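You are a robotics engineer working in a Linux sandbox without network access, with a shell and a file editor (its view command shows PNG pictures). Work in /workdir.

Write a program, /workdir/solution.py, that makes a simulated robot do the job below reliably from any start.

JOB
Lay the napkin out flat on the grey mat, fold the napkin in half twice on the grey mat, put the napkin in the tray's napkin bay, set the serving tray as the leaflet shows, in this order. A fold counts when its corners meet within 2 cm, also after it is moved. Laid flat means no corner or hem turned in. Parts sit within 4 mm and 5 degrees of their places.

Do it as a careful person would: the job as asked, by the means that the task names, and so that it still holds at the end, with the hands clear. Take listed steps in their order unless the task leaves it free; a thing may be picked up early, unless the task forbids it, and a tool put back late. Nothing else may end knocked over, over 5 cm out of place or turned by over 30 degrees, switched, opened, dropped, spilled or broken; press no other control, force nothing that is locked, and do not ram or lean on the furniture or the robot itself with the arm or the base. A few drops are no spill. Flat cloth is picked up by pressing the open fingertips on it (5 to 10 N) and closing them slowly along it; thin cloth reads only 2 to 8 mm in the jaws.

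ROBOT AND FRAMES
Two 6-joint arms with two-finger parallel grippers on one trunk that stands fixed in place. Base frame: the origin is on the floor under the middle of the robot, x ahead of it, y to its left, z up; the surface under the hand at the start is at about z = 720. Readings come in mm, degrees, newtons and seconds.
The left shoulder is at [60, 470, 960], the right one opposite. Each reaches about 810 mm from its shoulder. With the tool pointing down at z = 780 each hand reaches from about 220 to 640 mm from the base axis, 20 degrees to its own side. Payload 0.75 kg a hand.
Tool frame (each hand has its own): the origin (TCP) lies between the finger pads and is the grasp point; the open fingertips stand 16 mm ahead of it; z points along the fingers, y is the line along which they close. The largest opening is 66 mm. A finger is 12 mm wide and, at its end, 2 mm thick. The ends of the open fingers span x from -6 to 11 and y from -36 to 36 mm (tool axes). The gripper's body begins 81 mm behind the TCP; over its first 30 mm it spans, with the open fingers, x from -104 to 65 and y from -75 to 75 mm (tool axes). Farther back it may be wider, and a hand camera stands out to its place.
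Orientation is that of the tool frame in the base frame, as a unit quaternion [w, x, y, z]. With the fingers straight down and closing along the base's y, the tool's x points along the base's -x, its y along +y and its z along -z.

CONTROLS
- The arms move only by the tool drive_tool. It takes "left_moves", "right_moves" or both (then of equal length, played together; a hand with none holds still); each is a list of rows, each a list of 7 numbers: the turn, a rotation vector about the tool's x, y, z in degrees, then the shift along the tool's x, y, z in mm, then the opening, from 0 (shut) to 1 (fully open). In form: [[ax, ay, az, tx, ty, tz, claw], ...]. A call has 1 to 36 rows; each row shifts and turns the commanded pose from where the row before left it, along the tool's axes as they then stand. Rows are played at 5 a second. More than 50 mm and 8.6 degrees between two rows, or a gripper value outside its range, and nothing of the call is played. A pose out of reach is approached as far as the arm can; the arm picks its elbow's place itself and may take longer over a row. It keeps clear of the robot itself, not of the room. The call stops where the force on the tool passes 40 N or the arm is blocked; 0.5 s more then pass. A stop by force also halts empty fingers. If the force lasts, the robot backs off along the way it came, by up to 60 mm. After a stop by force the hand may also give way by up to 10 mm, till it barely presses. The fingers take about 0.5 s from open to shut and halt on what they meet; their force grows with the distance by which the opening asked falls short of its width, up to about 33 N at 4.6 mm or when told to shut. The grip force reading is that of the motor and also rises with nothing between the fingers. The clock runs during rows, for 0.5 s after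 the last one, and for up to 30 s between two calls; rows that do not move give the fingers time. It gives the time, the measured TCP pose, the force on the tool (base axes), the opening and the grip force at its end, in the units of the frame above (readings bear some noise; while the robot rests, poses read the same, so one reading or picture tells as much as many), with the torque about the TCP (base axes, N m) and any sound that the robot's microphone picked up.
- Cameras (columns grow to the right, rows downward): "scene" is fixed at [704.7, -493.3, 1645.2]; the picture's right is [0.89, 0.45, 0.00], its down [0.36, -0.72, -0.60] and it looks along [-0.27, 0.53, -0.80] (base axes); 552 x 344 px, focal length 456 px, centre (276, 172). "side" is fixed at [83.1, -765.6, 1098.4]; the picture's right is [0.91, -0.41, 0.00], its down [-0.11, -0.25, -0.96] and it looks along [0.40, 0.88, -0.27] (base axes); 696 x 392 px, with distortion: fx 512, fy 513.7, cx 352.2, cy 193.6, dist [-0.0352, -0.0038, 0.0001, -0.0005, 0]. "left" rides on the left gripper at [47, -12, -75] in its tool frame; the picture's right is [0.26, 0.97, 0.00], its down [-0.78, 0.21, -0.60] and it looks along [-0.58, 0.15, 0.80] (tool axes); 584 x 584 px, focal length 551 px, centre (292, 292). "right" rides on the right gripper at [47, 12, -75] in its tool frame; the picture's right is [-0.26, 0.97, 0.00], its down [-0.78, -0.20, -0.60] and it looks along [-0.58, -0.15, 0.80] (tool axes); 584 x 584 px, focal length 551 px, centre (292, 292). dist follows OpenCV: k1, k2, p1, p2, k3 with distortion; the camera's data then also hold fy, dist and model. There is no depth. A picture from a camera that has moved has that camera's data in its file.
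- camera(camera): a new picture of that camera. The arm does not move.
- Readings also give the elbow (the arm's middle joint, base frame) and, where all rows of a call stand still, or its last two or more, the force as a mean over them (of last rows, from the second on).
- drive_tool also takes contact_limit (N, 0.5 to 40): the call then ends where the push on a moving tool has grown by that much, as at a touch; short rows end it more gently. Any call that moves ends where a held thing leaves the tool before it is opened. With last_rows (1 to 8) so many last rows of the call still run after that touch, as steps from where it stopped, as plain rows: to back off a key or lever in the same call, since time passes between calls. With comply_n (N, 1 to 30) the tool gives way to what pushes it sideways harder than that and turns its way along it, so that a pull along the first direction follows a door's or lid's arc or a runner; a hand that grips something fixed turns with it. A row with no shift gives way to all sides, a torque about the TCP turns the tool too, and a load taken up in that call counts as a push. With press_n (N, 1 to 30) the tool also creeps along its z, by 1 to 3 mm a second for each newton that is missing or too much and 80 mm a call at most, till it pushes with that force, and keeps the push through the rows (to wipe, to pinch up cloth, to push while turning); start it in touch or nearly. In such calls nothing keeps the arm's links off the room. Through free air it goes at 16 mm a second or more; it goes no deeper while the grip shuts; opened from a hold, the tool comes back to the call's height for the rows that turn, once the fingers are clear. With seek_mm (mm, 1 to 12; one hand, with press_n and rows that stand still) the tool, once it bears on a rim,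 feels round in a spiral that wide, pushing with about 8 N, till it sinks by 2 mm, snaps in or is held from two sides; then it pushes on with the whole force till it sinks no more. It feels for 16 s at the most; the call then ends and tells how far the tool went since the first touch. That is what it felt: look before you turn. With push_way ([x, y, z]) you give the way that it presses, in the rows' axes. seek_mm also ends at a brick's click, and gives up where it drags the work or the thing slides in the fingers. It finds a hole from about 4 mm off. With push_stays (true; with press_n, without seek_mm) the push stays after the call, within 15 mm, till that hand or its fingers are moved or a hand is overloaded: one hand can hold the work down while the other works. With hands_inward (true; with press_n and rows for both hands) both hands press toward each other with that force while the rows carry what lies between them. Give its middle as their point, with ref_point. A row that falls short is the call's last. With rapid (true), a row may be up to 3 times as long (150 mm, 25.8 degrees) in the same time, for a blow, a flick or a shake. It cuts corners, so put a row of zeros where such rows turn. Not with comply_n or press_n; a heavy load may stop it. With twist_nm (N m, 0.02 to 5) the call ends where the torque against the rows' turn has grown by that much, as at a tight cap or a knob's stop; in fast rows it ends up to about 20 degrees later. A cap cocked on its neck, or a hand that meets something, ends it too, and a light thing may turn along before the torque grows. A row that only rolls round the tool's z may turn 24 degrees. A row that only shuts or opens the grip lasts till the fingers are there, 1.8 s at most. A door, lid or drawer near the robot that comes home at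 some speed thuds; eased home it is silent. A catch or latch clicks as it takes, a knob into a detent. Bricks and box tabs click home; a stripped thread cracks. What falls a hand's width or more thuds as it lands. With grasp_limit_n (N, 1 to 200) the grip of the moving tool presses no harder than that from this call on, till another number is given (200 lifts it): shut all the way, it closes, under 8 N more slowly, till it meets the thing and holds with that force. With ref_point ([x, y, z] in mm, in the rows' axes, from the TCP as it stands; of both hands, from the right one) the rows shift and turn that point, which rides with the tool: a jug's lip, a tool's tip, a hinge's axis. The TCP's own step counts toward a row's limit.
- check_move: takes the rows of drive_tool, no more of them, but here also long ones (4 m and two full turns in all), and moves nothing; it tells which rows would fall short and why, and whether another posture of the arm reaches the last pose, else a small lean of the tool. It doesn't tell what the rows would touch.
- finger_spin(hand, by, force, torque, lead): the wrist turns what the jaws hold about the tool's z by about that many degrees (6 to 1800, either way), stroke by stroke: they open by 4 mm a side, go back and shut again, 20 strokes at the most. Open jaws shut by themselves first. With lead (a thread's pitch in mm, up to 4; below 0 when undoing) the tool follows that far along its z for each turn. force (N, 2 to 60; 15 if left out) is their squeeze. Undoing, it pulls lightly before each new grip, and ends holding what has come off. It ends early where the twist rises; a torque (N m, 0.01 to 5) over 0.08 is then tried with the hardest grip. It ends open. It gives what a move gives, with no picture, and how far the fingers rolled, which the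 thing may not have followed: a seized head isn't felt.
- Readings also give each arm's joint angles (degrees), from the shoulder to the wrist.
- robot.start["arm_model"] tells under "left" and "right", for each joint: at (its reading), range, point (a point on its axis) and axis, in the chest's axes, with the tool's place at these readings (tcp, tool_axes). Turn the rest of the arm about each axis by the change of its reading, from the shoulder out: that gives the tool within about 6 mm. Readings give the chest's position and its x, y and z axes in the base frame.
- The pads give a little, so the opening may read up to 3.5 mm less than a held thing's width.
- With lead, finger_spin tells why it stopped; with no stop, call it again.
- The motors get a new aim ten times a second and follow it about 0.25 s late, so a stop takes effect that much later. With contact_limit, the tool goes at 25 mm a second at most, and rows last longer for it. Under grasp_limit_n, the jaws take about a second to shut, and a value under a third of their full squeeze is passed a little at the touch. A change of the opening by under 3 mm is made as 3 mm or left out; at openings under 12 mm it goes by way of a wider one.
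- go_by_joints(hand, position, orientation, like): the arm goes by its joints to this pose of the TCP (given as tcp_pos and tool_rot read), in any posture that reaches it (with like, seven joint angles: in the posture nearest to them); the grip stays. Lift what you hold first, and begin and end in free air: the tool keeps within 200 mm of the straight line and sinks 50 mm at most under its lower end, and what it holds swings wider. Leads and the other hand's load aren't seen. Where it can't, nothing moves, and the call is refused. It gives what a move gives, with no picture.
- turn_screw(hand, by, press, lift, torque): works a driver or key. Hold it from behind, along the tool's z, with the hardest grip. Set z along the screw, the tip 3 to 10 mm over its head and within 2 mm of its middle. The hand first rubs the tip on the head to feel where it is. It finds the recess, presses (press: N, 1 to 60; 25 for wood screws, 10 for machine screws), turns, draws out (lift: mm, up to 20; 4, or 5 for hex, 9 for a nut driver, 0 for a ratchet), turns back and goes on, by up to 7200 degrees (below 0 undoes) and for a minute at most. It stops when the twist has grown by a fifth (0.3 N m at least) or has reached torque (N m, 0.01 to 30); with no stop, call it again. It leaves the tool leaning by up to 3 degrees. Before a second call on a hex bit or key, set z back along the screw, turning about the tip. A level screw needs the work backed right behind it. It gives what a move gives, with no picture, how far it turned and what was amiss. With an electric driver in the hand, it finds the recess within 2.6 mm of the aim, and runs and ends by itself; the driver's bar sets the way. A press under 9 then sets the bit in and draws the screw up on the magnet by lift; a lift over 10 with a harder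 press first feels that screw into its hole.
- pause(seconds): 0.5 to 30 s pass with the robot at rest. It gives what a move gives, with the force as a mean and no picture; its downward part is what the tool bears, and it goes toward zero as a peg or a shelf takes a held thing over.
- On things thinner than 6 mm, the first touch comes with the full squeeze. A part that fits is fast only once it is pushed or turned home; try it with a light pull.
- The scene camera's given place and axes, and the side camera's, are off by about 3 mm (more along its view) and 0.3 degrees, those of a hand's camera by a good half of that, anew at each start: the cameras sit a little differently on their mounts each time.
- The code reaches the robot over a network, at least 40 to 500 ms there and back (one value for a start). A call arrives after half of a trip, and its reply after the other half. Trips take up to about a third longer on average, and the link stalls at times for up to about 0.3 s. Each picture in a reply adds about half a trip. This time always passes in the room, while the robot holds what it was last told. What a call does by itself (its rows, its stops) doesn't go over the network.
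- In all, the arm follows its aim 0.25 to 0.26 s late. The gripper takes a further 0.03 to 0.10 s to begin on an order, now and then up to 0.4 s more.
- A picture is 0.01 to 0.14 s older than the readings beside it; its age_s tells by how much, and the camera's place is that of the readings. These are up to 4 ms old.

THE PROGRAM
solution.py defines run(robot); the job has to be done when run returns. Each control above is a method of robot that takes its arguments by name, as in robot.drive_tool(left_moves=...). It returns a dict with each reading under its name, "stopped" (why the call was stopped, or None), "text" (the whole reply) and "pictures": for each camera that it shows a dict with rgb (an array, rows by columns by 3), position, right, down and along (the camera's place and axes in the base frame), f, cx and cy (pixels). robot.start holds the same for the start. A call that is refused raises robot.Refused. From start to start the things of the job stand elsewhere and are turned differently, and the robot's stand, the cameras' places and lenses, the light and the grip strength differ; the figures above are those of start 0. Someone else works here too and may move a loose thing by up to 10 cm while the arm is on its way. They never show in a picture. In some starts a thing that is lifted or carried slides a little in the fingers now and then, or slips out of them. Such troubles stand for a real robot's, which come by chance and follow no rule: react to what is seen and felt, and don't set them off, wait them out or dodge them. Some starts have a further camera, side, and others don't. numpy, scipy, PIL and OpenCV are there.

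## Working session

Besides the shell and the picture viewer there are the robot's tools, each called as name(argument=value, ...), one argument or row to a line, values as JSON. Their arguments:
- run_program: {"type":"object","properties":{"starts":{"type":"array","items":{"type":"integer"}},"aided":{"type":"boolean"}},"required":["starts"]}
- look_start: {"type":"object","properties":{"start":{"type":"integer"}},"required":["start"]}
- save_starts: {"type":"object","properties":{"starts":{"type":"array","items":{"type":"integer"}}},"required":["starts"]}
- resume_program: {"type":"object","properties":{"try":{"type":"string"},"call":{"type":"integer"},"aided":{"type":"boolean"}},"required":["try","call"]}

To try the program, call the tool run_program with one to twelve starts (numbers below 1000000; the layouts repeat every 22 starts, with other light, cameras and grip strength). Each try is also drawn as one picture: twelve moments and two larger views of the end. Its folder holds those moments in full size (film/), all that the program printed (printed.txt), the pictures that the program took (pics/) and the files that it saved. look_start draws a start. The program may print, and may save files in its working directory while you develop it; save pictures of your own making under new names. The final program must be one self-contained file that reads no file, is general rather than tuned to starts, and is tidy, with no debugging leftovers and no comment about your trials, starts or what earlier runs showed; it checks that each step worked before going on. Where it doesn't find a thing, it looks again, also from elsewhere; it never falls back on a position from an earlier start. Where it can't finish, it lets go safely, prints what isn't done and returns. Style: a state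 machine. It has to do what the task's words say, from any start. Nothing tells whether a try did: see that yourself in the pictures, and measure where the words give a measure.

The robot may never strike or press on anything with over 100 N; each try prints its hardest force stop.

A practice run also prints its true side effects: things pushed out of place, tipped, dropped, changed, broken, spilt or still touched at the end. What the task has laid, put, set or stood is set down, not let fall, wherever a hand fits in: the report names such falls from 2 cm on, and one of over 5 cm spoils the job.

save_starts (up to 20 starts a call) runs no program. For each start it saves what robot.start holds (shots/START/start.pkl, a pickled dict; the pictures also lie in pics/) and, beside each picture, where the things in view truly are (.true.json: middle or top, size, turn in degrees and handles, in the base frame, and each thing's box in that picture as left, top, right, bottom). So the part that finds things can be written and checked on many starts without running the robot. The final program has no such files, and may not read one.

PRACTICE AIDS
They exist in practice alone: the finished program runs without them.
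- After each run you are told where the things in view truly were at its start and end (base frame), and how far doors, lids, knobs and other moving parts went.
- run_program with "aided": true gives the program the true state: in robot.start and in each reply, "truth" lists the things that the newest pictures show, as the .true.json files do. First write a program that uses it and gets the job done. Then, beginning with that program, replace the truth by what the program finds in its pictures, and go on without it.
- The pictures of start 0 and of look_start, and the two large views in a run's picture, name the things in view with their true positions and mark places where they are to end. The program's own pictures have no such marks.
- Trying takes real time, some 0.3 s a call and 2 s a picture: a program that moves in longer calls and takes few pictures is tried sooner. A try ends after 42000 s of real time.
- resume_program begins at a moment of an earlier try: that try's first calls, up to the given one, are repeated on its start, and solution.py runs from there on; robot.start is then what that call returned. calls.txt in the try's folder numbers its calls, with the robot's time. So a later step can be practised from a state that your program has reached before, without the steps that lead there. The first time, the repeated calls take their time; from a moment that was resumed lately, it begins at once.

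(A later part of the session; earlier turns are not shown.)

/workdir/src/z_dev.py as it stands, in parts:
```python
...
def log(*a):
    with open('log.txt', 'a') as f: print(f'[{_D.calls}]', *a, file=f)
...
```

run_program(
  starts=[0,3,9,10,12,18,1,4,8,13],
  aided=true,
)

```text
start 0: the program ran to its end; ended at 544 s after 323 calls; force stops 0; side effects: none; picture: runs/176_start0/film.png
truly, at the start (base frame, mm): napkin middle [333.0, 119.0, 747.0], its own corners [[267.0, 235.0, 727.0], [263.0, 62.0, 727.0], [325.0, 111.0, 797.0], [442.0, 194.0, 727.0]], 21% lying open; grey mat top [468.0, 520.0, 720.0], turned -90.0 degrees; serving tray middle [363.0, 120.0, 730.0], turned -102.0 degrees; oil cruet middle [547.0, -129.0, 767.0], turned -163.0 degrees; yellow stopper middle [545.0, -200.0, 733.0], turned -137.0 degrees; salt pot middle [290.0, -90.0, 743.0], turned 93.0 degrees; blue lid middle [442.0, -228.0, 732.0], turned -61.0 degrees; oregano pot middle [417.0, -126.0, 743.0], turned -5.0 degrees; green lid middle [299.0, -188.0, 732.0], turned -81.0 degrees; pepper pot middle [219.0, -120.0, 743.0], turned 157.0 degrees; black lid middle [228.0, -198.0, 732.0], turned -110.0 degrees; caper jar middle [393.0, -375.0, 753.0], turned -90.0 degrees; olive oil tin middle [262.0, -375.0, 740.0], turned 0.0 degrees; sea salt box middle [483.0, -370.0, 740.0], turned -86.0 degrees; tray leaflet middle [732.0, -8.0, 853.0], turned -90.0 degrees
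truly, at the end (base frame, mm): napkin middle [446.0, 528.0, 728.0], its own corners [[382.0, 650.0, 721.0], [401.0, 446.0, 728.0], [437.0, 293.0, 725.0], [343.0, 510.0, 721.0]], 31% lying open; grey mat top [468.0, 520.0, 720.0], turned -90.0 degrees; tray's napkin bay top [322.0, 129.0, 726.0], turned -102.0 degrees; serving tray middle [361.0, 120.0, 730.0], turned -102.0 degrees; oil cruet middle [504.0, 188.0, 773.0], turned -99.0 degrees; yellow stopper middle [504.0, 188.0, 822.0], turned 50.0 degrees; salt pot middle [492.0, 125.0, 749.0], turned 102.0 degrees; blue lid middle [492.0, 125.0, 777.0], turned -38.0 degrees; oregano pot middle [476.0, 64.0, 749.0], turned 4.0 degrees; green lid middle [477.0, 64.0, 777.0], turned -40.0 degrees; pepper pot middle [462.0, 0.0, 749.0], turned 61.0 degrees; black lid middle [462.0, 0.0, 777.0], turned 144.0 degrees; caper jar middle [393.0, -375.0, 753.0], turned -90.0 degrees; olive oil tin middle [262.0, -375.0, 740.0], turned 0.0 degrees; shipping label middle [543.0, -495.0, 795.0], turned -90.0 degrees; brown carton left top flap middle [400.0, -540.0, 728.0], turned to 0.0 degrees (shut 90.0, open 0.0)
truly, parts that move: brown carton left bottom flap turns from 90 (shut) to 0 (open) degrees: 0 at the start, 0 to 0 on the way, 0 at the end; brown carton left wall turns from 90 (shut) to 0 (open) degrees: 2 at the start, 2 to 2 on the way, 2 at the end; brown carton left top flap turns from 90 (shut) to 0 (open) degrees: 0 at the start, 0 to 0 on the way, 0 at the end

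start 3: the program ran to its end; ended at 430 s after 265 calls; force stops 0; side effects: none; picture: runs/176_start3/film.png
truly, at the start (base frame, mm): napkin middle [459.0, -83.0, 747.0], its own corners [[380.0, 24.0, 727.0], [396.0, -148.0, 727.0], [452.0, -93.0, 797.0], [559.0, 3.0, 727.0]], 21% lying open; grey mat top [568.0, 320.0, 720.0], turned -90.0 degrees; tray's napkin bay top [449.0, -75.0, 726.0], turned -96.0 degrees; serving tray middle [489.0, -79.0, 730.0], turned -96.0 degrees; oil cruet middle [654.0, -321.0, 767.0], turned 137.0 degrees; yellow stopper middle [579.0, -370.0, 733.0], turned 22.0 degrees; salt pot middle [600.0, -454.0, 743.0], turned -26.0 degrees; blue lid middle [311.0, -444.0, 732.0], turned -86.0 degrees; oregano pot middle [478.0, -413.0, 743.0], turned -38.0 degrees; green lid middle [394.0, -305.0, 732.0], turned 136.0 degrees; pepper pot middle [315.0, -332.0, 743.0], turned -85.0 degrees; black lid middle [547.0, -304.0, 732.0], turned 19.0 degrees; olive oil tin middle [362.0, -575.0, 740.0], turned 0.0 degrees; caper jar middle [493.0, -575.0, 753.0], turned -90.0 degrees; sea salt box middle [583.0, -570.0, 740.0], turned -86.0 degrees
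truly, at the end (base frame, mm): napkin middle [539.0, 344.0, 730.0], its own corners [[474.0, 414.0, 735.0], [464.0, 292.0, 729.0], [593.0, 96.0, 721.0], [538.0, 389.0, 720.0]], 38% lying open; grey mat top [568.0, 320.0, 720.0], turned -90.0 degrees; tray's napkin bay top [450.0, -70.0, 726.0], turned -95.0 degrees; serving tray middle [490.0, -74.0, 730.0], turned -95.0 degrees; oil cruet middle [622.0, 9.0, 773.0], turned 164.0 degrees; yellow stopper middle [622.0, 10.0, 824.0], turned 52.0 degrees; salt pot middle [616.0, -55.0, 749.0], turned 11.0 degrees; blue lid middle [615.0, -55.0, 777.0], turned 25.0 degrees; oregano pot middle [610.0, -117.0, 749.0], turned -16.0 degrees; green lid middle [611.0, -117.0, 777.0], turned 144.0 degrees; pepper pot middle [605.0, -181.0, 749.0], turned -87.0 degrees; black lid middle [604.0, -181.0, 777.0], turned 26.0 degrees; olive oil tin middle [362.0, -575.0, 740.0], turned 0.0 degrees; caper jar middle [493.0, -575.0, 753.0], turned -90.0 degrees; sea salt box middle [583.0, -570.0, 740.0], turned -86.0 degrees
truly, parts that move: brown carton left wall turns from 90 (shut) to 0 (open) degrees: 2 at the start, 2 to 2 on the way, 2 at the end; brown carton left top flap turns from 90 (shut) to 0 (open) degrees: 0 at the start, 0 to 0 on the way, 0 at the end; brown carton left bottom flap turns from 90 (shut) to 0 (open) degrees: 0 at the start, 0 to 0 on the way, 0 at the end

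start 9: the program ran to its end; ended at 374 s after 217 calls; force stops 0; side effects: none; picture: runs/176_start9/film.png
truly, at the start (base frame, mm): napkin middle [452.0, 27.0, 747.0], its own corners [[361.0, 125.0, 727.0], [395.0, -45.0, 727.0], [446.0, 17.0, 797.0], [541.0, 124.0, 727.0]], 21% lying open; grey mat top [568.0, 420.0, 720.0], turned -90.0 degrees; serving tray middle [480.0, 34.0, 730.0], turned -90.0 degrees; oil cruet middle [582.0, -164.0, 767.0], turned -160.0 degrees; yellow stopper middle [621.0, -247.0, 733.0], turned -64.0 degrees; salt pot middle [481.0, -214.0, 743.0], turned -95.0 degrees; blue lid middle [553.0, -298.0, 732.0], turned -81.0 degrees; oregano pot middle [391.0, -186.0, 743.0], turned -90.0 degrees; green lid middle [440.0, -292.0, 732.0], turned 14.0 degrees; pepper pot middle [313.0, -213.0, 743.0], turned -96.0 degrees; black lid middle [339.0, -299.0, 732.0], turned -102.0 degrees; olive oil tin middle [362.0, -475.0, 740.0], turned 0.0 degrees
truly, at the end (base frame, mm): napkin middle [528.0, 458.0, 728.0], its own corners [[645.0, 480.0, 727.0], [506.0, 379.0, 723.0], [520.0, 229.0, 721.0], [600.0, 446.0, 721.0]], 33% lying open; grey mat top [568.0, 420.0, 720.0], turned -90.0 degrees; tray's napkin bay top [439.0, 36.0, 726.0], turned -89.0 degrees; serving tray middle [479.0, 36.0, 730.0], turned -89.0 degrees; oil cruet middle [582.0, -164.0, 767.0], turned -160.0 degrees; yellow stopper middle [621.0, -247.0, 733.0], turned -64.0 degrees; salt pot middle [605.0, 68.0, 749.0], turned -34.0 degrees; blue lid middle [553.0, -298.0, 732.0], turned -81.0 degrees; oregano pot middle [605.0, 7.0, 749.0], turned -88.0 degrees; green lid middle [440.0, -292.0, 732.0], turned 14.0 degrees; pepper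 pot middle [313.0, -213.0, 743.0], turned -96.0 degrees; black lid middle [339.0, -299.0, 732.0], turned -102.0 degrees; tray leaflet middle [798.0, -36.0, 853.0], turned -98.0 degrees; caper jar middle [493.0, -475.0, 753.0], turned -90.0 degrees; sea salt box middle [583.0, -470.0, 740.0], turned -86.0 degrees; olive oil tin middle [362.0, -475.0, 740.0], turned 0.0 degrees
truly, parts that move: brown carton left bottom flap turns from 90 (shut) to 0 (open) degrees: 0 at the start, 0 to 0 on the way, 0 at the end; brown carton left wall turns from 90 (shut) to 0 (open) degrees: 2 at the start, 2 to 2 on the way, 2 at the end; brown carton left top flap turns from 90 (shut) to 0 (open) degrees: 0 at the start, 0 to 0 on the way, 0 at the end; brown carton front bottom flap turns from 90 (shut) to 0 (open) degrees: 0 at the start, 0 to 0 on the way, 0 at the end
aim_at_seat: the place for the pepper pot is not where it was
aim_at_seat: the place for the pepper pot is not where it was
aim_at_seat: the place for the pepper pot is not where it was
aim_at_seat: the place for the pepper pot is not where it was
aim_at_seat: the place for the pepper pot is not where it was

start 10: the program ran to its end; ended at 529 s after 349 calls; force stops 0; side effects: none; picture: runs/176_start10/film.png
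truly, at the start (base frame, mm): napkin middle [393.0, 200.0, 747.0], its own corners [[318.0, 310.0, 727.0], [327.0, 138.0, 727.0], [386.0, 191.0, 797.0], [496.0, 282.0, 727.0]], 21% lying open; grey mat top [518.0, 570.0, 720.0], turned -90.0 degrees; tray's napkin bay top [384.0, 209.0, 726.0], turned -98.0 degrees; serving tray middle [423.0, 203.0, 730.0], turned -98.0 degrees; oil cruet middle [350.0, -143.0, 767.0], turned 151.0 degrees; yellow stopper middle [411.0, -47.0, 733.0], turned -2.0 degrees; salt pot middle [269.0, -73.0, 743.0], turned 100.0 degrees; blue lid middle [573.0, -166.0, 732.0], turned -26.0 degrees; oregano pot middle [427.0, -177.0, 743.0], turned 14.0 degrees; green lid middle [478.0, -9.0, 732.0], turned 55.0 degrees; pepper pot middle [255.0, -151.0, 743.0], turned -120.0 degrees; black lid middle [566.0, -64.0, 732.0], turned -8.0 degrees; brown carton back wall middle [368.0, -665.0, 731.0], turned to 178.0 degrees (shut 90.0, open 0.0); brown carton back top flap middle [454.0, -665.0, 731.0], turned to 0.0 degrees (shut 90.0, open 0.0); brown carton right wall middle [368.0, -700.0, 724.0], turned to 2.0 degrees (shut 90.0, open 0.0); brown carton back bottom flap middle [281.0, -665.0, 731.0], turned to 0.0 degrees (shut 90.0, open 0.0)
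truly, at the end (base frame, mm): napkin middle [494.0, 603.0, 732.0], its own corners [[440.0, 671.0, 722.0], [542.0, 511.0, 721.0], [477.0, 373.0, 721.0], [567.0, 620.0, 721.0]], 28% lying open; grey mat top [518.0, 570.0, 720.0], turned -90.0 degrees; tray's napkin bay top [379.0, 210.0, 726.0], turned -98.0 degrees; serving tray middle [419.0, 205.0, 730.0], turned -98.0 degrees; oil cruet middle [557.0, 284.0, 773.0], turned -162.0 degrees; yellow stopper middle [557.0, 284.0, 822.0], turned 33.0 degrees; salt pot middle [548.0, 220.0, 749.0], turned 120.0 degrees; blue lid middle [549.0, 220.0, 777.0], turned 63.0 degrees; oregano pot middle [539.0, 155.0, 749.0], turned 69.0 degrees; green lid middle [539.0, 156.0, 777.0], turned 70.0 degrees; pepper pot middle [530.0, 93.0, 749.0], turned 173.0 degrees; black lid middle [530.0, 93.0, 777.0], turned 5.0 degrees; brown carton left bottom flap middle [285.0, -490.0, 728.0], turned to 0.0 degrees (shut 90.0, open 0.0); olive oil tin middle [312.0, -325.0, 740.0], turned 0.0 degrees; brown carton left wall middle [368.0, -490.0, 728.0], turned to 2.0 degrees (shut 90.0, open 0.0); brown carton front bottom flap middle [281.0, -525.0, 722.0], turned to 0.0 degrees (shut 90.0, open 0.0)
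truly, parts that move: brown carton back wall turns from 90 (shut) to 0 (open) degrees: 178 at the start, 178 to 178 on the way, 178 at the end; brown carton back top flap turns from 90 (shut) to 0 (open) degrees: 0 at the start, 0 to 0 on the way, 0 at the end; brown carton right wall turns from 90 (shut) to 0 (open) degrees: 2 at the start, 2 to 2 on the way, 2 at the end; brown carton back bottom flap turns from 90 (shut) to 0 (open) degrees: 0 at the start, 0 to 0 on the way, 0 at the end; brown carton left bottom flap turns from 90 (shut) to 0 (open) degrees: 0 at the start, 0 to 0 on the way, 0 at the end; brown carton left wall turns from 90 (shut) to 0 (open) degrees: 2 at the start, 2 to 2 on the way, 2 at the end; brown carton front bottom flap turns from 90 (shut) to 0 (open) degrees: 0 at the start, 0 to 0 on the way, 0 at the end; brown carton left top flap turns from 90 (shut) to 0 (open) degrees: 0 at the start, 0 to 0 on the way, 0 at the end
take_part: the fingers did not get the salt pot

start 12: the program ran to its end; ended at 616 s after 421 calls; force stops 0; side effects: none; picture: runs/176_start12/film.png
truly, at the start (base frame, mm): napkin middle [470.0, -55.0, 747.0], its own corners [[391.0, 53.0, 727.0], [407.0, -119.0, 727.0], [463.0, -64.0, 797.0], [570.0, 32.0, 727.0]], 21% lying open; grey mat top [568.0, 320.0, 720.0], turned -90.0 degrees; serving tray middle [500.0, -50.0, 730.0], turned -96.0 degrees; oil cruet middle [653.0, -349.0, 767.0], turned -63.0 degrees; yellow stopper middle [638.0, -282.0, 733.0], turned 119.0 degrees; salt pot middle [502.0, -270.0, 743.0], turned -93.0 degrees; blue lid middle [487.0, -378.0, 732.0], turned 43.0 degrees; oregano pot middle [422.0, -300.0, 743.0], turned -60.0 degrees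; green lid middle [396.0, -407.0, 732.0], turned -133.0 degrees; pepper pot middle [310.0, -296.0, 743.0], turned 149.0 degrees; black lid middle [301.0, -384.0, 732.0], turned -100.0 degrees; caper jar middle [493.0, -575.0, 753.0], turned -90.0 degrees; olive oil tin middle [362.0, -575.0, 740.0], turned 0.0 degrees; sea salt box middle [583.0, -570.0, 740.0], turned -86.0 degrees
truly, at the end (base frame, mm): napkin middle [555.0, 392.0, 737.0], its own corners [[514.0, 423.0, 757.0], [527.0, 386.0, 720.0], [519.0, 186.0, 721.0], [480.0, 375.0, 721.0]], 28% lying open; grey mat top [568.0, 320.0, 720.0], turned -90.0 degrees; tray's napkin bay top [456.0, -46.0, 726.0], turned -96.0 degrees; serving tray middle [496.0, -50.0, 730.0], turned -96.0 degrees; oil cruet middle [607.0, 9.0, 761.0], turned 129.0 degrees; yellow stopper middle [566.0, -23.0, 762.0], turned 123.0 degrees; salt pot middle [624.0, -34.0, 749.0], turned -93.0 degrees; blue lid middle [624.0, -34.0, 777.0], turned 68.0 degrees; oregano pot middle [615.0, -96.0, 749.0], turned -50.0 degrees; green lid middle [614.0, -96.0, 777.0], turned -110.0 degrees; pepper pot middle [608.0, -160.0, 749.0], turned 143.0 degrees; black lid middle [607.0, -160.0, 777.0], turned -87.0 degrees; tray leaflet middle [803.0, -190.0, 853.0], turned -90.0 degrees
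truly, parts that move: brown carton left bottom flap turns from 90 (shut) to 0 (open) degrees: 0 at the start, 0 to 0 on the way, 0 at the end; brown carton left wall turns from 90 (shut) to 0 (open) degrees: 2 at the start, 2 to 2 on the way, 2 at the end; brown carton left top flap turns from 90 (shut) to 0 (open) degrees: 0 at the start, 0 to 0 on the way, 0 at the end
take_part: the fingers did not get the black lid
check_part: the yellow stopper does not sit in its place
aim_at_seat: the place for the yellow stopper is not where it was
find_parts: the oil cruet is not seen standing anywhere
find_parts: the oil cruet is not seen standing anywhere

start 18: the program ran to its end; ended at 672 s after 390 calls; force stops 2, the hardest at 47 N; side effects: none; picture: runs/176_start18/film.png
truly, at the start (base frame, mm): napkin middle [352.0, 164.0, 747.0], its own corners [[247.0, 246.0, 727.0], [307.0, 84.0, 727.0], [348.0, 153.0, 797.0], [425.0, 273.0, 727.0]], 21% lying open; grey mat top [468.0, 520.0, 720.0], turned -90.0 degrees; serving tray middle [379.0, 175.0, 730.0], turned -81.0 degrees; oil cruet middle [503.0, -117.0, 767.0], turned -167.0 degrees; yellow stopper middle [572.0, -83.0, 733.0], turned -58.0 degrees; salt pot middle [423.0, -112.0, 743.0], turned 78.0 degrees; blue lid middle [464.0, -202.0, 732.0], turned -100.0 degrees; oregano pot middle [335.0, -61.0, 743.0], turned 7.0 degrees; green lid middle [235.0, -243.0, 732.0], turned 81.0 degrees; pepper pot middle [320.0, -173.0, 743.0], turned -131.0 degrees; black lid middle [209.0, -98.0, 732.0], turned -131.0 degrees; caper jar middle [393.0, -375.0, 753.0], turned -90.0 degrees; olive oil tin middle [262.0, -375.0, 740.0], turned 0.0 degrees; tray leaflet middle [704.0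, -18.0, 853.0], turned -89.0 degrees; sea salt box middle [483.0, -370.0, 740.0], turned -86.0 degrees
truly, at the end (base frame, mm): napkin middle [432.0, 546.0, 727.0], its own corners [[349.0, 617.0, 735.0], [417.0, 546.0, 720.0], [408.0, 312.0, 749.0], [519.0, 544.0, 721.0]], 38% lying open; grey mat top [468.0, 520.0, 720.0], turned -90.0 degrees; tray's napkin bay top [306.0, 149.0, 726.0], turned -85.0 degrees; serving tray middle [346.0, 152.0, 730.0], turned -85.0 degrees; oil cruet middle [465.0, 257.0, 773.0], turned -155.0 degrees; yellow stopper middle [465.0, 257.0, 822.0], turned 102.0 degrees; salt pot middle [469.0, 193.0, 749.0], turned 97.0 degrees; blue lid middle [470.0, 193.0, 777.0], turned -55.0 degrees; oregano pot middle [475.0, 128.0, 749.0], turned 33.0 degrees; green lid middle [474.0, 128.0, 777.0], turned 157.0 degrees; pepper pot middle [478.0, 64.0, 749.0], turned -131.0 degrees; black lid middle [477.0, 63.0, 777.0], turned 117.0 degrees; olive oil tin middle [262.0, -375.0, 740.0], turned 0.0 degrees; caper jar middle [393.0, -375.0, 753.0], turned -90.0 degrees; brown carton left wall middle [318.0, -540.0, 728.0], turned to 2.0 degrees (shut 90.0, open 0.0); brown carton left bottom flap middle [235.0, -540.0, 728.0], turned to 0.0 degrees (shut 90.0, open 0.0)
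truly, parts that move: brown carton left bottom flap turns from 90 (shut) to 0 (open) degrees: 0 at the start, 0 to 0 on the way, 0 at the end; brown carton left wall turns from 90 (shut) to 0 (open) degrees: 2 at the start, 2 to 2 on the way, 2 at the end; brown carton left top flap turns from 90 (shut) to 0 (open) degrees: 0 at the start, 0 to 0 on the way, 0 at the end
carry_part: stopped in row 6 (left hand): the force on the tool passed its limit at 40 N (the readings are from after the stop); the commanded pose is now the measured one
put_back: stopped in row 6 (left hand): the force on the tool passed its limit at 47 N (the readings are from after the stop); the commanded pose is now the measured one
check_part: the black lid does not sit in its place

start 1: the program ran to its end; ended at 379 s after 189 calls; force stops 0; side effects: none; picture: runs/176_start1/film.png
truly, at the start (base frame, mm): napkin middle [408.0, -7.0, 747.0], its own corners [[329.0, 100.0, 727.0], [344.0, -72.0, 727.0], [401.0, -16.0, 797.0], [508.0, 79.0, 727.0]], 21% lying open; grey mat top [518.0, 370.0, 720.0], turned -90.0 degrees; serving tray middle [437.0, -3.0, 730.0], turned -96.0 degrees; oil cruet middle [522.0, -203.0, 767.0], turned -63.0 degrees; yellow stopper middle [449.0, -365.0, 733.0], turned 148.0 degrees; salt pot middle [429.0, -223.0, 743.0], turned -86.0 degrees; blue lid middle [502.0, -304.0, 732.0], turned -116.0 degrees; oregano pot middle [615.0, -254.0, 743.0], turned 167.0 degrees; green lid middle [365.0, -326.0, 732.0], turned -75.0 degrees; pepper pot middle [268.0, -273.0, 743.0], turned -67.0 degrees; black lid middle [283.0, -357.0, 732.0], turned -69.0 degrees; caper jar middle [443.0, -525.0, 753.0], turned -90.0 degrees
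truly, at the end (base frame, mm): napkin middle [490.0, 412.0, 728.0], its own corners [[472.0, 434.0, 727.0], [521.0, 324.0, 723.0], [483.0, 176.0, 721.0], [561.0, 434.0, 721.0]], 33% lying open; grey mat top [518.0, 370.0, 720.0], turned -90.0 degrees; tray's napkin bay top [398.0, 1.0, 726.0], turned -96.0 degrees; serving tray middle [438.0, -3.0, 730.0], turned -96.0 degrees; oil cruet middle [522.0, -203.0, 767.0], turned -63.0 degrees; yellow stopper middle [449.0, -365.0, 733.0], turned 148.0 degrees; salt pot middle [389.0, -214.0, 742.0], turned 73.0 degrees; blue lid middle [502.0, -304.0, 732.0], turned -116.0 degrees; oregano pot middle [615.0, -254.0, 743.0], turned 167.0 degrees; green lid middle [365.0, -326.0, 732.0], turned -75.0 degrees; pepper pot middle [268.0, -273.0, 743.0], turned -67.0 degrees; black lid middle [283.0, -357.0, 732.0], turned -69.0 degrees; tray leaflet middle [768.0, -94.0, 853.0], turned -90.0 degrees
truly, parts that move: brown carton left bottom flap turns from 90 (shut) to 0 (open) degrees: 0 at the start, 0 to 0 on the way, 0 at the end; brown carton left wall turns from 90 (shut) to 0 (open) degrees: 2 at the start, 2 to 2 on the way, 2 at the end
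carry_part: stopped in row 8 (right hand): the held thing left the tool; the commanded pose is now the measured one
take_part: the salt pot is not where it was
find_parts: the salt pot is not seen standing anywhere
find_parts: the salt pot is not seen standing anywhere
find_parts: the salt pot is not seen standing anywhere

start 4: the program ran to its end; ended at 704 s after 427 calls; force stops 0; side effects: none; picture: runs/176_start4/film.png
truly, at the start (base frame, mm): napkin middle [427.0, -72.0, 747.0], its own corners [[335.0, 25.0, 727.0], [371.0, -144.0, 727.0], [421.0, -82.0, 797.0], [515.0, 26.0, 727.0]], 21% lying open; grey mat top [568.0, 320.0, 720.0], turned -90.0 degrees; tray's napkin bay top [416.0, -65.0, 726.0], turned -89.0 degrees; serving tray middle [456.0, -64.0, 730.0], turned -89.0 degrees; oil cruet middle [547.0, -326.0, 767.0], turned 22.0 degrees; yellow stopper middle [668.0, -422.0, 733.0], turned 81.0 degrees; salt pot middle [651.0, -262.0, 743.0], turned -116.0 degrees; blue lid middle [530.0, -399.0, 732.0], turned -116.0 degrees; oregano pot middle [452.0, -319.0, 743.0], turned -77.0 degrees; green lid middle [449.0, -405.0, 732.0], turned 171.0 degrees; pepper pot middle [307.0, -300.0, 743.0], turned -66.0 degrees; black lid middle [336.0, -386.0, 732.0], turned 149.0 degrees; olive oil tin middle [362.0, -575.0, 740.0], turned 0.0 degrees; caper jar middle [493.0, -575.0, 753.0], turned -90.0 degrees
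truly, at the end (base frame, mm): napkin middle [530.0, 346.0, 727.0], its own corners [[532.0, 414.0, 776.0], [500.0, 352.0, 721.0], [566.0, 170.0, 721.0], [487.0, 274.0, 723.0]], 31% lying open; grey mat top [568.0, 320.0, 720.0], turned -90.0 degrees; tray's napkin bay top [407.0, -57.0, 726.0], turned -88.0 degrees; serving tray middle [447.0, -55.0, 730.0], turned -88.0 degrees; oil cruet middle [568.0, 47.0, 773.0], turned 58.0 degrees; yellow stopper middle [568.0, 47.0, 823.0], turned 124.0 degrees; salt pot middle [571.0, -20.0, 749.0], turned -75.0 degrees; blue lid middle [570.0, -21.0, 777.0], turned -80.0 degrees; oregano pot middle [573.0, -81.0, 749.0], turned -62.0 degrees; green lid middle [574.0, -80.0, 777.0], turned -161.0 degrees; pepper pot middle [577.0, -144.0, 749.0], turned -64.0 degrees; black lid middle [576.0, -145.0, 777.0], turned 162.0 degrees; tray leaflet middle [818.0, -138.0, 853.0], turned -94.0 degrees
truly, parts that move: brown carton left wall turns from 90 (shut) to 0 (open) degrees: 2 at the start, 2 to 2 on the way, 2 at the end
seat_part: the salt pot does not go into its place
take_part: the pepper pot is not where it was
check_tray: the green lid is no longer in its place
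check_tray: the green lid is no longer in its place
check_tray: the green lid is no longer in its place

start 8: the program ran to its end; ended at 311 s after 197 calls; force stops 0; side effects: none; picture: runs/176_start8/film.png
truly, at the start (base frame, mm): napkin middle [412.0, 164.0, 747.0], its own corners [[314.0, 253.0, 727.0], [363.0, 88.0, 727.0], [407.0, 153.0, 797.0], [493.0, 268.0, 727.0]], 21% lying open; grey mat top [518.0, 570.0, 720.0], turned -90.0 degrees; tray's napkin bay top [401.0, 170.0, 726.0], turned -85.0 degrees; serving tray middle [441.0, 173.0, 730.0], turned -85.0 degrees; oil cruet middle [500.0, -188.0, 767.0], turned -46.0 degrees; yellow stopper middle [632.0, -152.0, 733.0], turned -135.0 degrees; salt pot middle [408.0, -65.0, 743.0], turned 65.0 degrees; blue lid middle [351.0, -159.0, 732.0], turned -94.0 degrees; oregano pot middle [621.0, -63.0, 743.0], turned 3.0 degrees; green lid middle [309.0, -61.0, 732.0], turned -52.0 degrees; pepper pot middle [534.0, -86.0, 743.0], turned 80.0 degrees; black lid middle [277.0, -147.0, 732.0], turned -53.0 degrees; caper jar middle [443.0, -325.0, 753.0], turned -90.0 degrees; olive oil tin middle [312.0, -325.0, 740.0], turned 0.0 degrees; sea salt box middle [533.0, -320.0, 740.0], turned -86.0 degrees
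truly, at the end (base frame, mm): napkin middle [513.0, 597.0, 733.0], its own corners [[478.0, 618.0, 762.0], [451.0, 606.0, 726.0], [490.0, 367.0, 721.0], [449.0, 527.0, 729.0]], 27% lying open; grey mat top [518.0, 570.0, 720.0], turned -90.0 degrees; tray's napkin bay top [404.0, 170.0, 726.0], turned -85.0 degrees; serving tray middle [443.0, 173.0, 730.0], turned -85.0 degrees; oil cruet middle [500.0, -188.0, 767.0], turned -46.0 degrees; yellow stopper middle [632.0, -152.0, 733.0], turned -135.0 degrees; salt pot middle [567.0, 216.0, 749.0], turned 97.0 degrees; blue lid middle [351.0, -159.0, 732.0], turned -94.0 degrees; oregano pot middle [266.0, -7.0, 742.0], turned 12.0 degrees; green lid middle [310.0, -63.0, 732.0], turned -49.0 degrees; pepper pot middle [534.0, -86.0, 743.0], turned 80.0 degrees; black lid middle [277.0, -147.0, 732.0], turned -53.0 degrees; olive oil tin middle [312.0, -325.0, 740.0], turned 0.0 degrees; caper jar middle [443.0, -325.0, 753.0], turned -90.0 degrees; brown carton left bottom flap middle [285.0, -490.0, 728.0], turned to 0.0 degrees (shut 90.0, open 0.0); brown carton left wall middle [368.0, -490.0, 728.0], turned to 2.0 degrees (shut 90.0, open 0.0)
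truly, parts that move: brown carton left bottom flap turns from 90 (shut) to 0 (open) degrees: 0 at the start, 0 to 0 on the way, 0 at the end; brown carton left wall turns from 90 (shut) to 0 (open) degrees: 2 at the start, 2 to 2 on the way, 2 at the end; brown carton front bottom flap turns from 90 (shut) to 0 (open) degrees: 0 at the start, 0 to 0 on the way, 0 at the end
take_part: the oregano pot is not where it was
take_part: the oregano pot is not where it was
take_part: the oregano pot is not where it was
take_part: the oregano pot is not where it was
take_part: the oregano pot is not where it was

start 13: the program ran to its end; ended at 619 s after 393 calls; force stops 0; side effects: none; picture: runs/176_start13/film.png
truly, at the start (base frame, mm): napkin middle [455.0, 15.0, 747.0], its own corners [[372.0, 120.0, 727.0], [393.0, -52.0, 727.0], [448.0, 5.0, 797.0], [552.0, 104.0, 727.0]], 21% lying open; grey mat top [568.0, 420.0, 720.0], turned -90.0 degrees; serving tray middle [484.0, 20.0, 730.0], turned -94.0 degrees; oil cruet middle [652.0, -290.0, 767.0], turned -179.0 degrees; yellow stopper middle [451.0, -296.0, 733.0], turned 156.0 degrees; salt pot middle [565.0, -201.0, 743.0], turned 58.0 degrees; blue lid middle [639.0, -182.0, 732.0], turned 158.0 degrees; oregano pot middle [583.0, -301.0, 743.0], turned 67.0 degrees; green lid middle [482.0, -171.0, 732.0], turned -93.0 degrees; pepper pot middle [321.0, -196.0, 743.0], turned -38.0 degrees; black lid middle [398.0, -230.0, 732.0], turned -135.0 degrees; brown carton back bottom flap middle [331.0, -815.0, 731.0], turned to 0.0 degrees (shut 90.0, open 0.0); brown carton front bottom flap middle [331.0, -675.0, 722.0], turned to 0.0 degrees (shut 90.0, open 0.0); brown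 carton left bottom flap middle [335.0, -640.0, 728.0], turned to 0.0 degrees (shut 90.0, open 0.0); brown carton back wall middle [418.0, -815.0, 731.0], turned to 178.0 degrees (shut 90.0, open 0.0); brown carton middle [418.0, -675.0, 722.0], turned -90.0 degrees
truly, at the end (base frame, mm): napkin middle [548.0, 447.0, 729.0], its own corners [[526.0, 503.0, 732.0], [486.0, 449.0, 721.0], [488.0, 216.0, 724.0], [596.0, 378.0, 726.0]], 28% lying open; grey mat top [568.0, 420.0, 720.0], turned -90.0 degrees; tray's napkin bay top [438.0, 22.0, 726.0], turned -94.0 degrees; serving tray middle [478.0, 19.0, 730.0], turned -94.0 degrees; oil cruet middle [610.0, 105.0, 773.0], turned -104.0 degrees; yellow stopper middle [610.0, 105.0, 825.0], turned -136.0 degrees; salt pot middle [605.0, 40.0, 749.0], turned -142.0 degrees; blue lid middle [605.0, 40.0, 777.0], turned 157.0 degrees; oregano pot middle [600.0, -22.0, 749.0], turned 90.0 degrees; green lid middle [599.0, -23.0, 777.0], turned -87.0 degrees; pepper pot middle [596.0, -85.0, 749.0], turned -49.0 degrees; black lid middle [597.0, -85.0, 777.0], turned -133.0 degrees; olive oil tin middle [362.0, -475.0, 740.0], turned 0.0 degrees; caper jar middle [493.0, -475.0, 753.0], turned -90.0 degrees; brown carton left bottom flap middle [335.0, -640.0, 728.0], turned to 0.0 degrees (shut 90.0, open 0.0); brown carton left wall middle [418.0, -640.0, 728.0], turned to 2.0 degrees (shut 90.0, open 0.0)
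truly, parts that move: brown carton back bottom flap turns from 90 (shut) to 0 (open) degrees: 0 at the start, 0 to 0 on the way, 0 at the end; brown carton front bottom flap turns from 90 (shut) to 0 (open) degrees: 0 at the start, 0 to 0 on the way, 0 at the end; brown carton left bottom flap turns from 90 (shut) to 0 (open) degrees: 0 at the start, 0 to 0 on the way, 0 at the end; brown carton back wall turns from 90 (shut) to 0 (open) degrees: 178 at the start, 178 to 178 on the way, 178 at the end; brown carton left wall turns from 90 (shut) to 0 (open) degrees: 2 at the start, 2 to 2 on the way, 2 at the end; brown carton left top flap turns from 90 (shut) to 0 (open) degrees: 0 at the start, 0 to 0 on the way, 0 at the end
choose_way: no hand can bring the salt pot to its place
take_part: the blue lid is not where it was
```

```bash
cd /workdir; for d in runs/176_*; do echo "# $d"; grep -E '!!|Error|== end|STOP|SHORT' $d/log.txt | cut -c1-170; done
```

```text
# runs/176_start0
[323] == end t=543.8 real=831
# runs/176_start1
[70]    STOP drive_tool stopped in row 8 (right hand): the held thing left the tool; the commanded pose is now the measured one
[70] !! carry_part stopped in row 8 (right hand): the held thing left the tool; the commanded pose is now the measured one
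[99] !! take_part the salt pot is not where it was
[129] !! find_parts the salt pot is not seen standing anywhere
[159] !! find_parts the salt pot is not seen standing anywhere
[189] !! find_parts the salt pot is not seen standing anywhere
[189] == end t=378.5 real=601
# runs/176_start10
[72] !! take_part the fingers did not get the salt pot
[175]    SHORT right hand row 1 (row 1: the arm can't take that pose from this posture; short by 8.0 mm and 3.0 degrees)
[349] == end t=529.4 real=809
# runs/176_start12
[246] !! take_part the fingers did not get the black lid
[294]    SHORT right hand row 10 (row 10: the arm can't take that pose from this posture; short by 33.0 mm and 3.0 degrees)
[311]    SHORT right hand row 1 (row 1: joint 2 at its end (1 is at the shoulder); short by 21.0 mm and 2.0 degrees)
[312]    SHORT right hand row 1 (row 1: joint 2 at its end (1 is at the shoulder); short by 19.0 mm and 2.0 degrees)
[313]    SHORT right hand row 1 (row 1: joint 2 at its end (1 is at the shoulder); short by 9.0 mm and 2.0 degrees)
[318] !! check_part the yellow stopper does not sit in its place
[354] !! aim_at_seat the place for the yellow stopper is not where it was
[387] !! find_parts the oil cruet is not seen standing anywhere
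[421] !! find_parts the oil cruet is not seen standing anywhere
[421] == end t=616.0 real=966
# runs/176_start13
[59] !! choose_way no hand can bring the salt pot to its place
[125]    SHORT right hand row 14 (row 14: the arm can't take that pose from this posture; short by 10.0 mm and 0.0 degrees)
[126]    SHORT right hand row 1 (row 1: the arm can't take that pose from this posture; short by 8.0 mm and 1.0 degrees)
[215] !! take_part the blue lid is not where it was
[393] == end t=619.3 real=945
# runs/176_start18
[140]    STOP drive_tool stopped in row 6 (left hand): the force on the tool passed its limit at 40 N (the readings are from after the 
[140] !! carry_part stopped in row 6 (left hand): the force on the tool passed its limit at 40 N (the readings are from after the stop); the commanded pose is now the mea
[141]    STOP drive_tool stopped in row 6 (left hand): the force on the tool passed its limit at 47 N (the readings are from after the 
[141] !! put_back stopped in row 6 (left hand): the force on the tool passed its limit at 47 N (the readings are from after the stop); the commanded pose is now the measu
[295]    SHORT right hand row 1 (row 1: joint 2 at its end (1 is at the shoulder); short by 19.0 mm and 2.0 degrees)
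[296]    SHORT right hand row 2 (row 2: joint 2 at its end (1 is at the shoulder); short by 33.0 mm and 3.0 degrees)
[302] !! check_part the black lid does not sit in its place
[390] == end t=672.0 real=1010
# runs/176_start3
[265] == end t=430.3 real=720
# runs/176_start4
[107] !! seat_part the salt pot does not go into its place
[189] !! take_part the pepper pot is not where it was
[375] !! check_tray the green lid is no longer in its place
[401] !! check_tray the green lid is no longer in its place
[427] !! check_tray the green lid is no longer in its place
[427] == end t=703.6 real=1079
# runs/176_start8
[107] !! take_part the oregano pot is not where it was
[128] !! take_part the oregano pot is not where it was
[150] !! take_part the oregano pot is not where it was
[172] !! take_part the oregano pot is not where it was
[197] !! take_part the oregano pot is not where it was
[197] == end t=311.0 real=490
# runs/176_start9
[129] !! aim_at_seat the place for the pepper pot is not where it was
[151] !! aim_at_seat the place for the pepper pot is not where it was
[173] !! aim_at_seat the place for the pepper pot is not where it was
[195] !! aim_at_seat the place for the pepper pot is not where it was
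[217] !! aim_at_seat the place for the pepper pot is not where it was
[217] == end t=373.6 real=542
```

```bash
cd /workdir; cat > tools/lg.sh <<'E'
# lg.sh RUN START FROM TO
awk -v a=$3 -v b=$4 '{n=substr($1,2)+0; if(n>=a&&n<=b)print}' /workdir/runs/$1_start$2/log.txt | grep -v -E "${5:-found|== }" | sed 's/  */ /g; s/\[ /[/g' | cut -c1-170
E
sh tools/lg.sh 176 8 84 108; echo; sh tools/lg.sh 176 18 128 142; sh tools/lg.sh 176 18 280 303; echo; sh tools/lg.sh 176 12 278 319
```

```text
[86] part [-1.1 -0.7 0.6] 0.94 [-5.1 -0.7 0.6]
[91] grasp w 43.3 in hand [16.5 -0.4 38.7] want [16.5 0.1 38.6]
[94] carried fit [-0. 0. 0.] 0.95 true [-4.3 -1.7 1.2] 0 w 43.1
[96] over [3.2 5.8 14.4]
[97] down [0.4 17.7 19.4] [-6.2 -1.3 31.9]
[98] push 3 [-3.1 5.3 -3.1] [-2.6 0.4 16.2]
[99] push 5 [-4.1 7.4 -5.4] [-0.3 2.4 17. ]
[105] seat left [1.6 -1.2 -1.9] 1.0
[105] move oregano pot left lean 15 rolls (0, -20) cost 18 rise 46 to [565.5 153.9 726. ]
[107] part [-2.4 -5.7 -9.8] 0.3 [29.6 -37.7 -8.8]
[107] !! take_part the oregano pot is not where it was

[129] verify pepper pot [-6.8 6.3 2. ] proud -1.0 0.98 ('TRUE', array([0.1, -0.6, -14. ]), 'tilt', 0, [374.0, 179.0])
[131] seat left [-8.5 5.5 -0.8] 1.0
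[131] move oil cruet left lean 50 rolls (0, -20) cost 17 rise 86 to [490.3 294.8 726. ]
[133] part [1.3 -2.4 0.7] 0.97 [7.9 2.6 1.2]
[138] grasp w 42.9 in hand [39.2 -2. 42.7] want [38.3 -0.2 42.2]
[140] STOP drive_tool stopped in row 6 (left hand): the force on the tool passed its limit at 40 N (the readings are from after the 
[140] !! carry_part stopped in row 6 (left hand): the force on the tool passed its limit at 40 N (the readings are from after the stop); the commanded pose is now the mea
[141] STOP drive_tool stopped in row 6 (left hand): the force on the tool passed its limit at 47 N (the readings are from after the 
[141] !! put_back stopped in row 6 (left hand): the force on the tool passed its limit at 47 N (the readings are from after the stop); the commanded pose is now the measu
[280] part [-6.4 5. -3.8] 0.83 [-0.3 6.1 -3.3]
[285] grasp w 10.3 in hand [22.7 0.5 23.2] want [17.9 -0. 24.4]
[288] carried fit [1.9 -0.1 -5.4] 0.81 true [6. 7.3 -1.7] 2 w 10.6
[290] over [0.4 0.8 2.2]
[291] down [0.8 1.4 4. ] [-6.1 -8.7 7.4]
[292] push 4 [0.4 0.2 -0.7] [-3.4 -4.1 7. ]
[293] above 4.6
[294] push 10 [1.5 0.9 -1.4] [4.6 5.6 9.1]
[295] SHORT right hand row 1 (row 1: joint 2 at its end (1 is at the shoulder); short by 19.0 mm and 2.0 degrees)
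[295] push 17 [1.5 0.9 -1.6] [4. 4.3 9.3]
[296] SHORT right hand row 2 (row 2: joint 2 at its end (1 is at the shoulder); short by 33.0 mm and 3.0 degrees)
[296] push 25 [-0.3 -2. -4.1] [14.4 17.9 14.7]
[302] verify black lid [-2.1 -14.9 -0.7] proud -0.5 0.28 ('TRUE', array([-1. , -1. , -7.5]), 'tilt', 0, [346.0, 152.0])
[302] !! check_part the black lid does not sit in its place

[278] carried fit [-0.7 0.1 -2.1] 0.7 true [6.4 7.6 2.1] 0 w 12.3
[280] over [-0.3 -1. -5.7]
[281] down [-0.1 -0.2 0.3] [-8.9 -5.8 2.5]
[282] push 4 [-0.2 -0.4 -0. ] [-0.6 -0.6 6.9]
[283] above 1.8
[284] push 10 [-0.2 -0.4 -0.3] [-2.7 -1.2 12.6]
[285] push 17 [0.1 -0.4 -0.5] [1.4 -0.3 17.9]
[286] push 25 [1. -0.4 -0.7] [10.8 6.2 27.9]
[291] verify black lid [5.8 0.4 0.8] proud 1.5 0.98 ('TRUE', array([-1. , 0. , -7.5]), 'tilt', 0, [496.0, -50.0])
[293] seat right [5.8 1.7 1.1] 0.91
[293] move yellow stopper right lean 55 rolls (0, 0) cost 32 rise 135 to [630.3 37.3 809.5]
[294] SHORT right hand row 10 (row 10: the arm can't take that pose from this posture; short by 33.0 mm and 3.0 degrees)
[296] part [3.2 -0.1 1.5] 0.94 [12.3 7.9 1.5]
[301] grasp w 21.3 in hand [16.7 -0.1 21.8] want [18.5 0.1 22.8]
[304] carried fit [0.8 0.6 -1. ] 1.0 true [6.8 10.4 1.2] 2 w 21.3
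[306] over [0.3 0.4 1.2]
[307] down [0.8 0.9 2.1] [2.5 2. 3. ]
[308] push 4 [0.4 -0. -1.6] [-2.7 -2.6 3.3]
[309] above 5.8
[310] push 10 [-0.5 -0.5 -2.5] [12.1 10.6 8.9]
[311] SHORT right hand row 1 (row 1: joint 2 at its end (1 is at the shoulder); short by 21.0 mm and 2.0 degrees)
[311] push 17 [-0.5 -0.6 -2.5] [10.5 9. 9. ]
[312] SHORT right hand row 1 (row 1: joint 2 at its end (1 is at the shoulder); short by 19.0 mm and 2.0 degrees)
[312] push 25 [-1.3 -1.6 -2.3] [10.6 10.9 13.4]
[313] SHORT right hand row 1 (row 1: joint 2 at its end (1 is at the shoulder); short by 9.0 mm and 2.0 degrees)
[318] verify yellow stopper [-1.7 -19. -6.9] proud -1.5 0.32 ('TRUE', array([-41. , -32. , -59.5]), 'tilt', 87, [496.0, -50.0])
[318] !! check_part the yellow stopper does not sit in its place
```

```bash
cd /workdir; sh tools/lg.sh 176 9 125 130; sh tools/lg.sh 176 1 58 72; sh tools/lg.sh 176 10 62 73; sh tools/lg.sh 176 12 238 247; echo; sh tools/lg.sh 176 4 58 108 "found|== |push"; grep -h "verify green" runs/176_start4/log.txt | head -3 | cut -c1-150; grep -h "carried fit" runs/176_*/log.txt | sed 's/.*fit//; s/true.*\] /tilt /; s/  */ /g' | awk '{printf "%s; ", $0}' | sed 's/\[ /[/g'
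```

```text
[126] verify oregano pot [-2.3 6.3 -2. ] proud -5.0 0.9 ('TRUE', array([0.5, 1. , -14. ]), 'tilt', 0, [479.0, 36.0])
[129] seat right [1.6 6. -8.4] 1.0
[129] !! aim_at_seat the place for the pepper pot is not where it was
[61] seat right [-0. 0.5 -1.9] 1.0
[61] move salt pot right lean 35 rolls (0, 0) cost 13 rise 46 to [563.7 17. 726. ]
[63] part [-2.1 1.5 0.9] 0.93 [-4.2 2.5 0.9]
[68] grasp w 43.2 in hand [21. 1.2 36.4] want [19.1 -0. 36.9]
[70] STOP drive_tool stopped in row 8 (right hand): the held thing left the tool; the commanded pose is now the measured one
[70] !! carry_part stopped in row 8 (right hand): the held thing left the tool; the commanded pose is now the measured one
[62] seat left [0.3 -0.7 -4.3] 1.0
[62] move salt pot left lean 15 rolls (-60, -20) cost 14 rise 46 to [552.1 217.6 726. ]
[64] part [0.7 -0.6 -3.1] 0.98 [1.3 0.8 -3.1]
[69] grasp w 0.0 in hand [9. -0.8 41.3] want [8.6 0.1 41.9]
[72] !! take_part the fingers did not get the salt pot
[238] part [3. 1. -1.2] 1.0 [10.6 4. -0.7]
[243] grasp w 0.0 in hand [8.8 1.2 31.5] want [6. 0. 32.2]
[246] !! take_part the fingers did not get the black lid

[61] seat right [0.4 1.1 0.6] 1.0
[61] move salt pot right lean 30 rolls (-20, 0) cost 14 rise 36 to [582.7 -30.7 726. ]
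[63] part [-0.4 -0.9 1.7] 0.95 [1.7 -0.9 1.7]
[68] grasp w 43.2 in hand [17.2 -0. 38.1] want [16.7 -0.1 38.5]
[71] carried fit [-0.4 0.2 -0.4] 0.93 true [1.6 -1.1 2.2] 0 w 43.2
[73] over [-1.5 -2.8 -8.7]
[74] down [2.1 5.2 16.4] [-12. -9.2 13.2]
[76] above 16.7
[79] over [-0.8 -5. -8.9]
[80] down [4.4 3.7 17.4] [-11.7 -10.1 12.2]
[82] above 18.0
[85] over [0.6 -5.4 -9.5]
[86] down [4.5 3.5 18. ] [-11.5 -10.2 13.8]
[88] above 18.2
[91] over [-2.3 -1.1 -7.5]
[92] down [3.2 4.4 16.4] [-11.1 -9.2 11.8]
[94] above 16.6
[97] over [-2.2 -3.4 -10.4]
[98] down [4. 2.7 17.1] [-10.3 -8.6 12.3]
[100] above 18.6
[103] over [1. -6.3 -8.3]
[104] down [3. 6.7 17. ] [-8.5 -7.5 12.3]
[106] above 17.2
[107] !! seat_part the salt pot does not go into its place
[307]    verify green lid [ 6.5 -0.2  2.2] proud 6.0 1.0 ('TRUE', array([ 1. ,  0. , -7.5]), 'tilt', 0, [447.0, -55.0])
[319]    verify green lid [ 7.2 -0.1  2.2] proud 5.0 1.0 ('TRUE', array([ 1. ,  1. , -7.5]), 'tilt', 0, [447.0, -55.0])
[375]    verify green lid [7.6 0.7 1.5] proud 5.5 1.0 ('TRUE', array([ 1. ,  1. , -7.5]), 'tilt', 0, [447.0, -55.0])
 [-1.9 0.3 -0.4] 0.95 tilt 1 w 42.6;  [-1.5 0.1 -0.4] 0.91 tilt 1 w 42.2;  [-0.4 0.2 1.5] 0.83 tilt 1 w 42.6;  [-2. 0.5 -0.2] 0.88 tilt 1 w 42.2;  [-1.8 0.3 -0.2] 0.99 tilt 1 w 42.9;  [2.2 0.3 -5.6] 0.87 tilt 1 w 12.2;  [-0.4 0.5 -2.2] 0.69 tilt 0 w 12.5;  [1.4 0.5 -3.5] 0.79 tilt 0 w 12.5;  [-2.1 -0. -0.5] 0.99 tilt 1 w 20.5;  [-1.2 0.3 2.4] 0.94 tilt 1 w 20.5;  [-1. 0.3 0.3] 0.95 tilt 1 w 42.0;  [-1.1 0.7 1. ] 0.83 tilt 2 w 43.4;  [-0.3 -0.1 -0.6] 0.95 tilt 1 w 43.4;  [-0.4 0.8 2.4] 0.82 tilt 2 w 43.4;  [-2. 0.1 0.3] 0.9 tilt 1 w 42.8;  [0.3 0.5 -3.1] 0.76 tilt 1 w 12.3;  [0.3 -0.1 -0.8] 0.7 tilt 0 w 12.3;  [-1. 0.4 -0.5] 0.71 tilt 2 w 12.6;  [-1. 0.2 2.8] 0.8 tilt 0 w 12.3;  [-0.9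 0.3 1.3] 0.98 tilt 1 w 21.0;  [-0.8 0.1 2.5] 0.91 tilt 1 w 42.2;  [-0.5 0.5 -1.3] 0.92 tilt 0 w 43.1;  [-0.8 0.4 0.3] 0.92 tilt 1 w 43.1;  [-14.1 -3.7 8.4] 0.54 tilt 1 w 42.0;  [-1.5 0.8 0.8] 0.88 tilt 1 w 42.9;  [-0.1 0.2 -0.8] 0.8 tilt 0 w 12.2;  [-0.1 0.1 -2. ] 0.7 tilt 1 w 12.2;  [-0.7 0.1 -2.1] 0.7 tilt 0 w 12.3;  [0.8 0.6 -1. ] 1.0 tilt 2 w 21.3;  [-1. -0.5 1.1] 0.83 tilt 2 w 43.2;  [-0.4 -0.6 0.3] 0.87 tilt 1 w 42.0;  [-1.8 0.2 1.5] 0.86 tilt 1 w 42.5;  [-1.2 0.5 0.4] 0.86 tilt 1 w 43.0;  [-2.3 0.5 0.8] 0.84 tilt 2 w 42.0;  [-1.6 -0. -0. ] 0.99 tilt 1 w 42.5;  [-1.4 -0.1 1.3] 0.79 tilt 1 w 12.5;  [-0.5 0.1 -3.2] 0.78 tilt 1 w 12.5;  [1.2 0.4 -2.9] 0.74 tilt 1 w 12.5;  [-0.7 0.4 0.5] 0.99 tilt 1 w 20.8;  [-0.7 0.1 -0.7] 0.96 tilt 1 w 21.2;  [-1.2 -0.2 1.3] 0.87 tilt 1 w 42.2;  [-1.3 -0.7 0.3] 0.79 tilt 3 w 42.2;  [-0.2 -0.4 1.1] 0.81 tilt 1 w 43.3;  [-0.7 0.2 0.4] 0.93 tilt 1 w 42.6;  [0.8 -0. -1.3] 0.7 tilt 1 w 12.5;  [1. 0.3 -1.7] 0.72 tilt 1 w 12.2;  [1. -0.1 0.1] 0.66 tilt 1 w 12.5;  [0.7 -0.3 -2. ] 0.69 tilt 1 w 12.5;  [1.9 -0.1 -5.4] 0.81 tilt 2 w 10.6;  [-1.4 -1.4 -2.2] 0.9 tilt 5 w 21.3;  [-1.1 0. 0. ] 0.97 tilt 1 w 20.9;  [-0.3 0.4 0.2] 0.85 tilt 1 w 43.3;  [-0.4 -0.3 0.2] 0.99 tilt 0 w 42.0;  [0.2 -0.3 -0.1] 0.87 tilt 0 w 42.9;  [-1.2 0.2 1.4] 0.94 tilt 1 w 42.9;  [1.7 0.3 -2.9] 0.79 tilt 1 w 12.3;  [0.2 0.2 -3.7] 0.73 tilt 0 w 12.3;  [0.6 -0.1 -0.6] 0.69 tilt 0 w 12.3;  [-1.2 -0. -0.5] 1.0 tilt 1 w 21.3;  [-0.4 0.2 -0.4] 0.93 tilt 0 w 43.2;  [-2.2 0.7 3.5] 0.48 tilt 8 w 43.2;  [-1.8 0.2 1. ] 0.94 tilt 0 w 43.6;  [-0.5 0.1 0.2] 0.96 tilt 0 w 42.8;  [-1.3 0.1 0.5] 0.9 tilt 0 w 43.2;  [-0.2 0.8 0.2] 0.72 tilt 2 w 42.5;  [0.1 -0.2 -1.1] 0.69 tilt 1 w 12.2;  [-0.2 -0.4 -2.2] 0.72 tilt 0 w 12.2;  [-1. -0.7 -1.6] 0.69 tilt 0 w 12.6;  [-1.3 -0.4 0.2] 1.0 tilt 1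 w 21.2;  [0.5 0.2 -0.9] 0.87 tilt 1 w 43.3;  [-0. 0. 0.] 0.95 tilt 0 w 43.1;  [-1.5 0.5 -0.5] 0.88 tilt 1 w 42.9;  [-0.3 0.3 0.3] 0.81 tilt 1 w 43.3;  [-0.1 -0.3 1.8] 0.78 tilt 1 w 42.6; 
```

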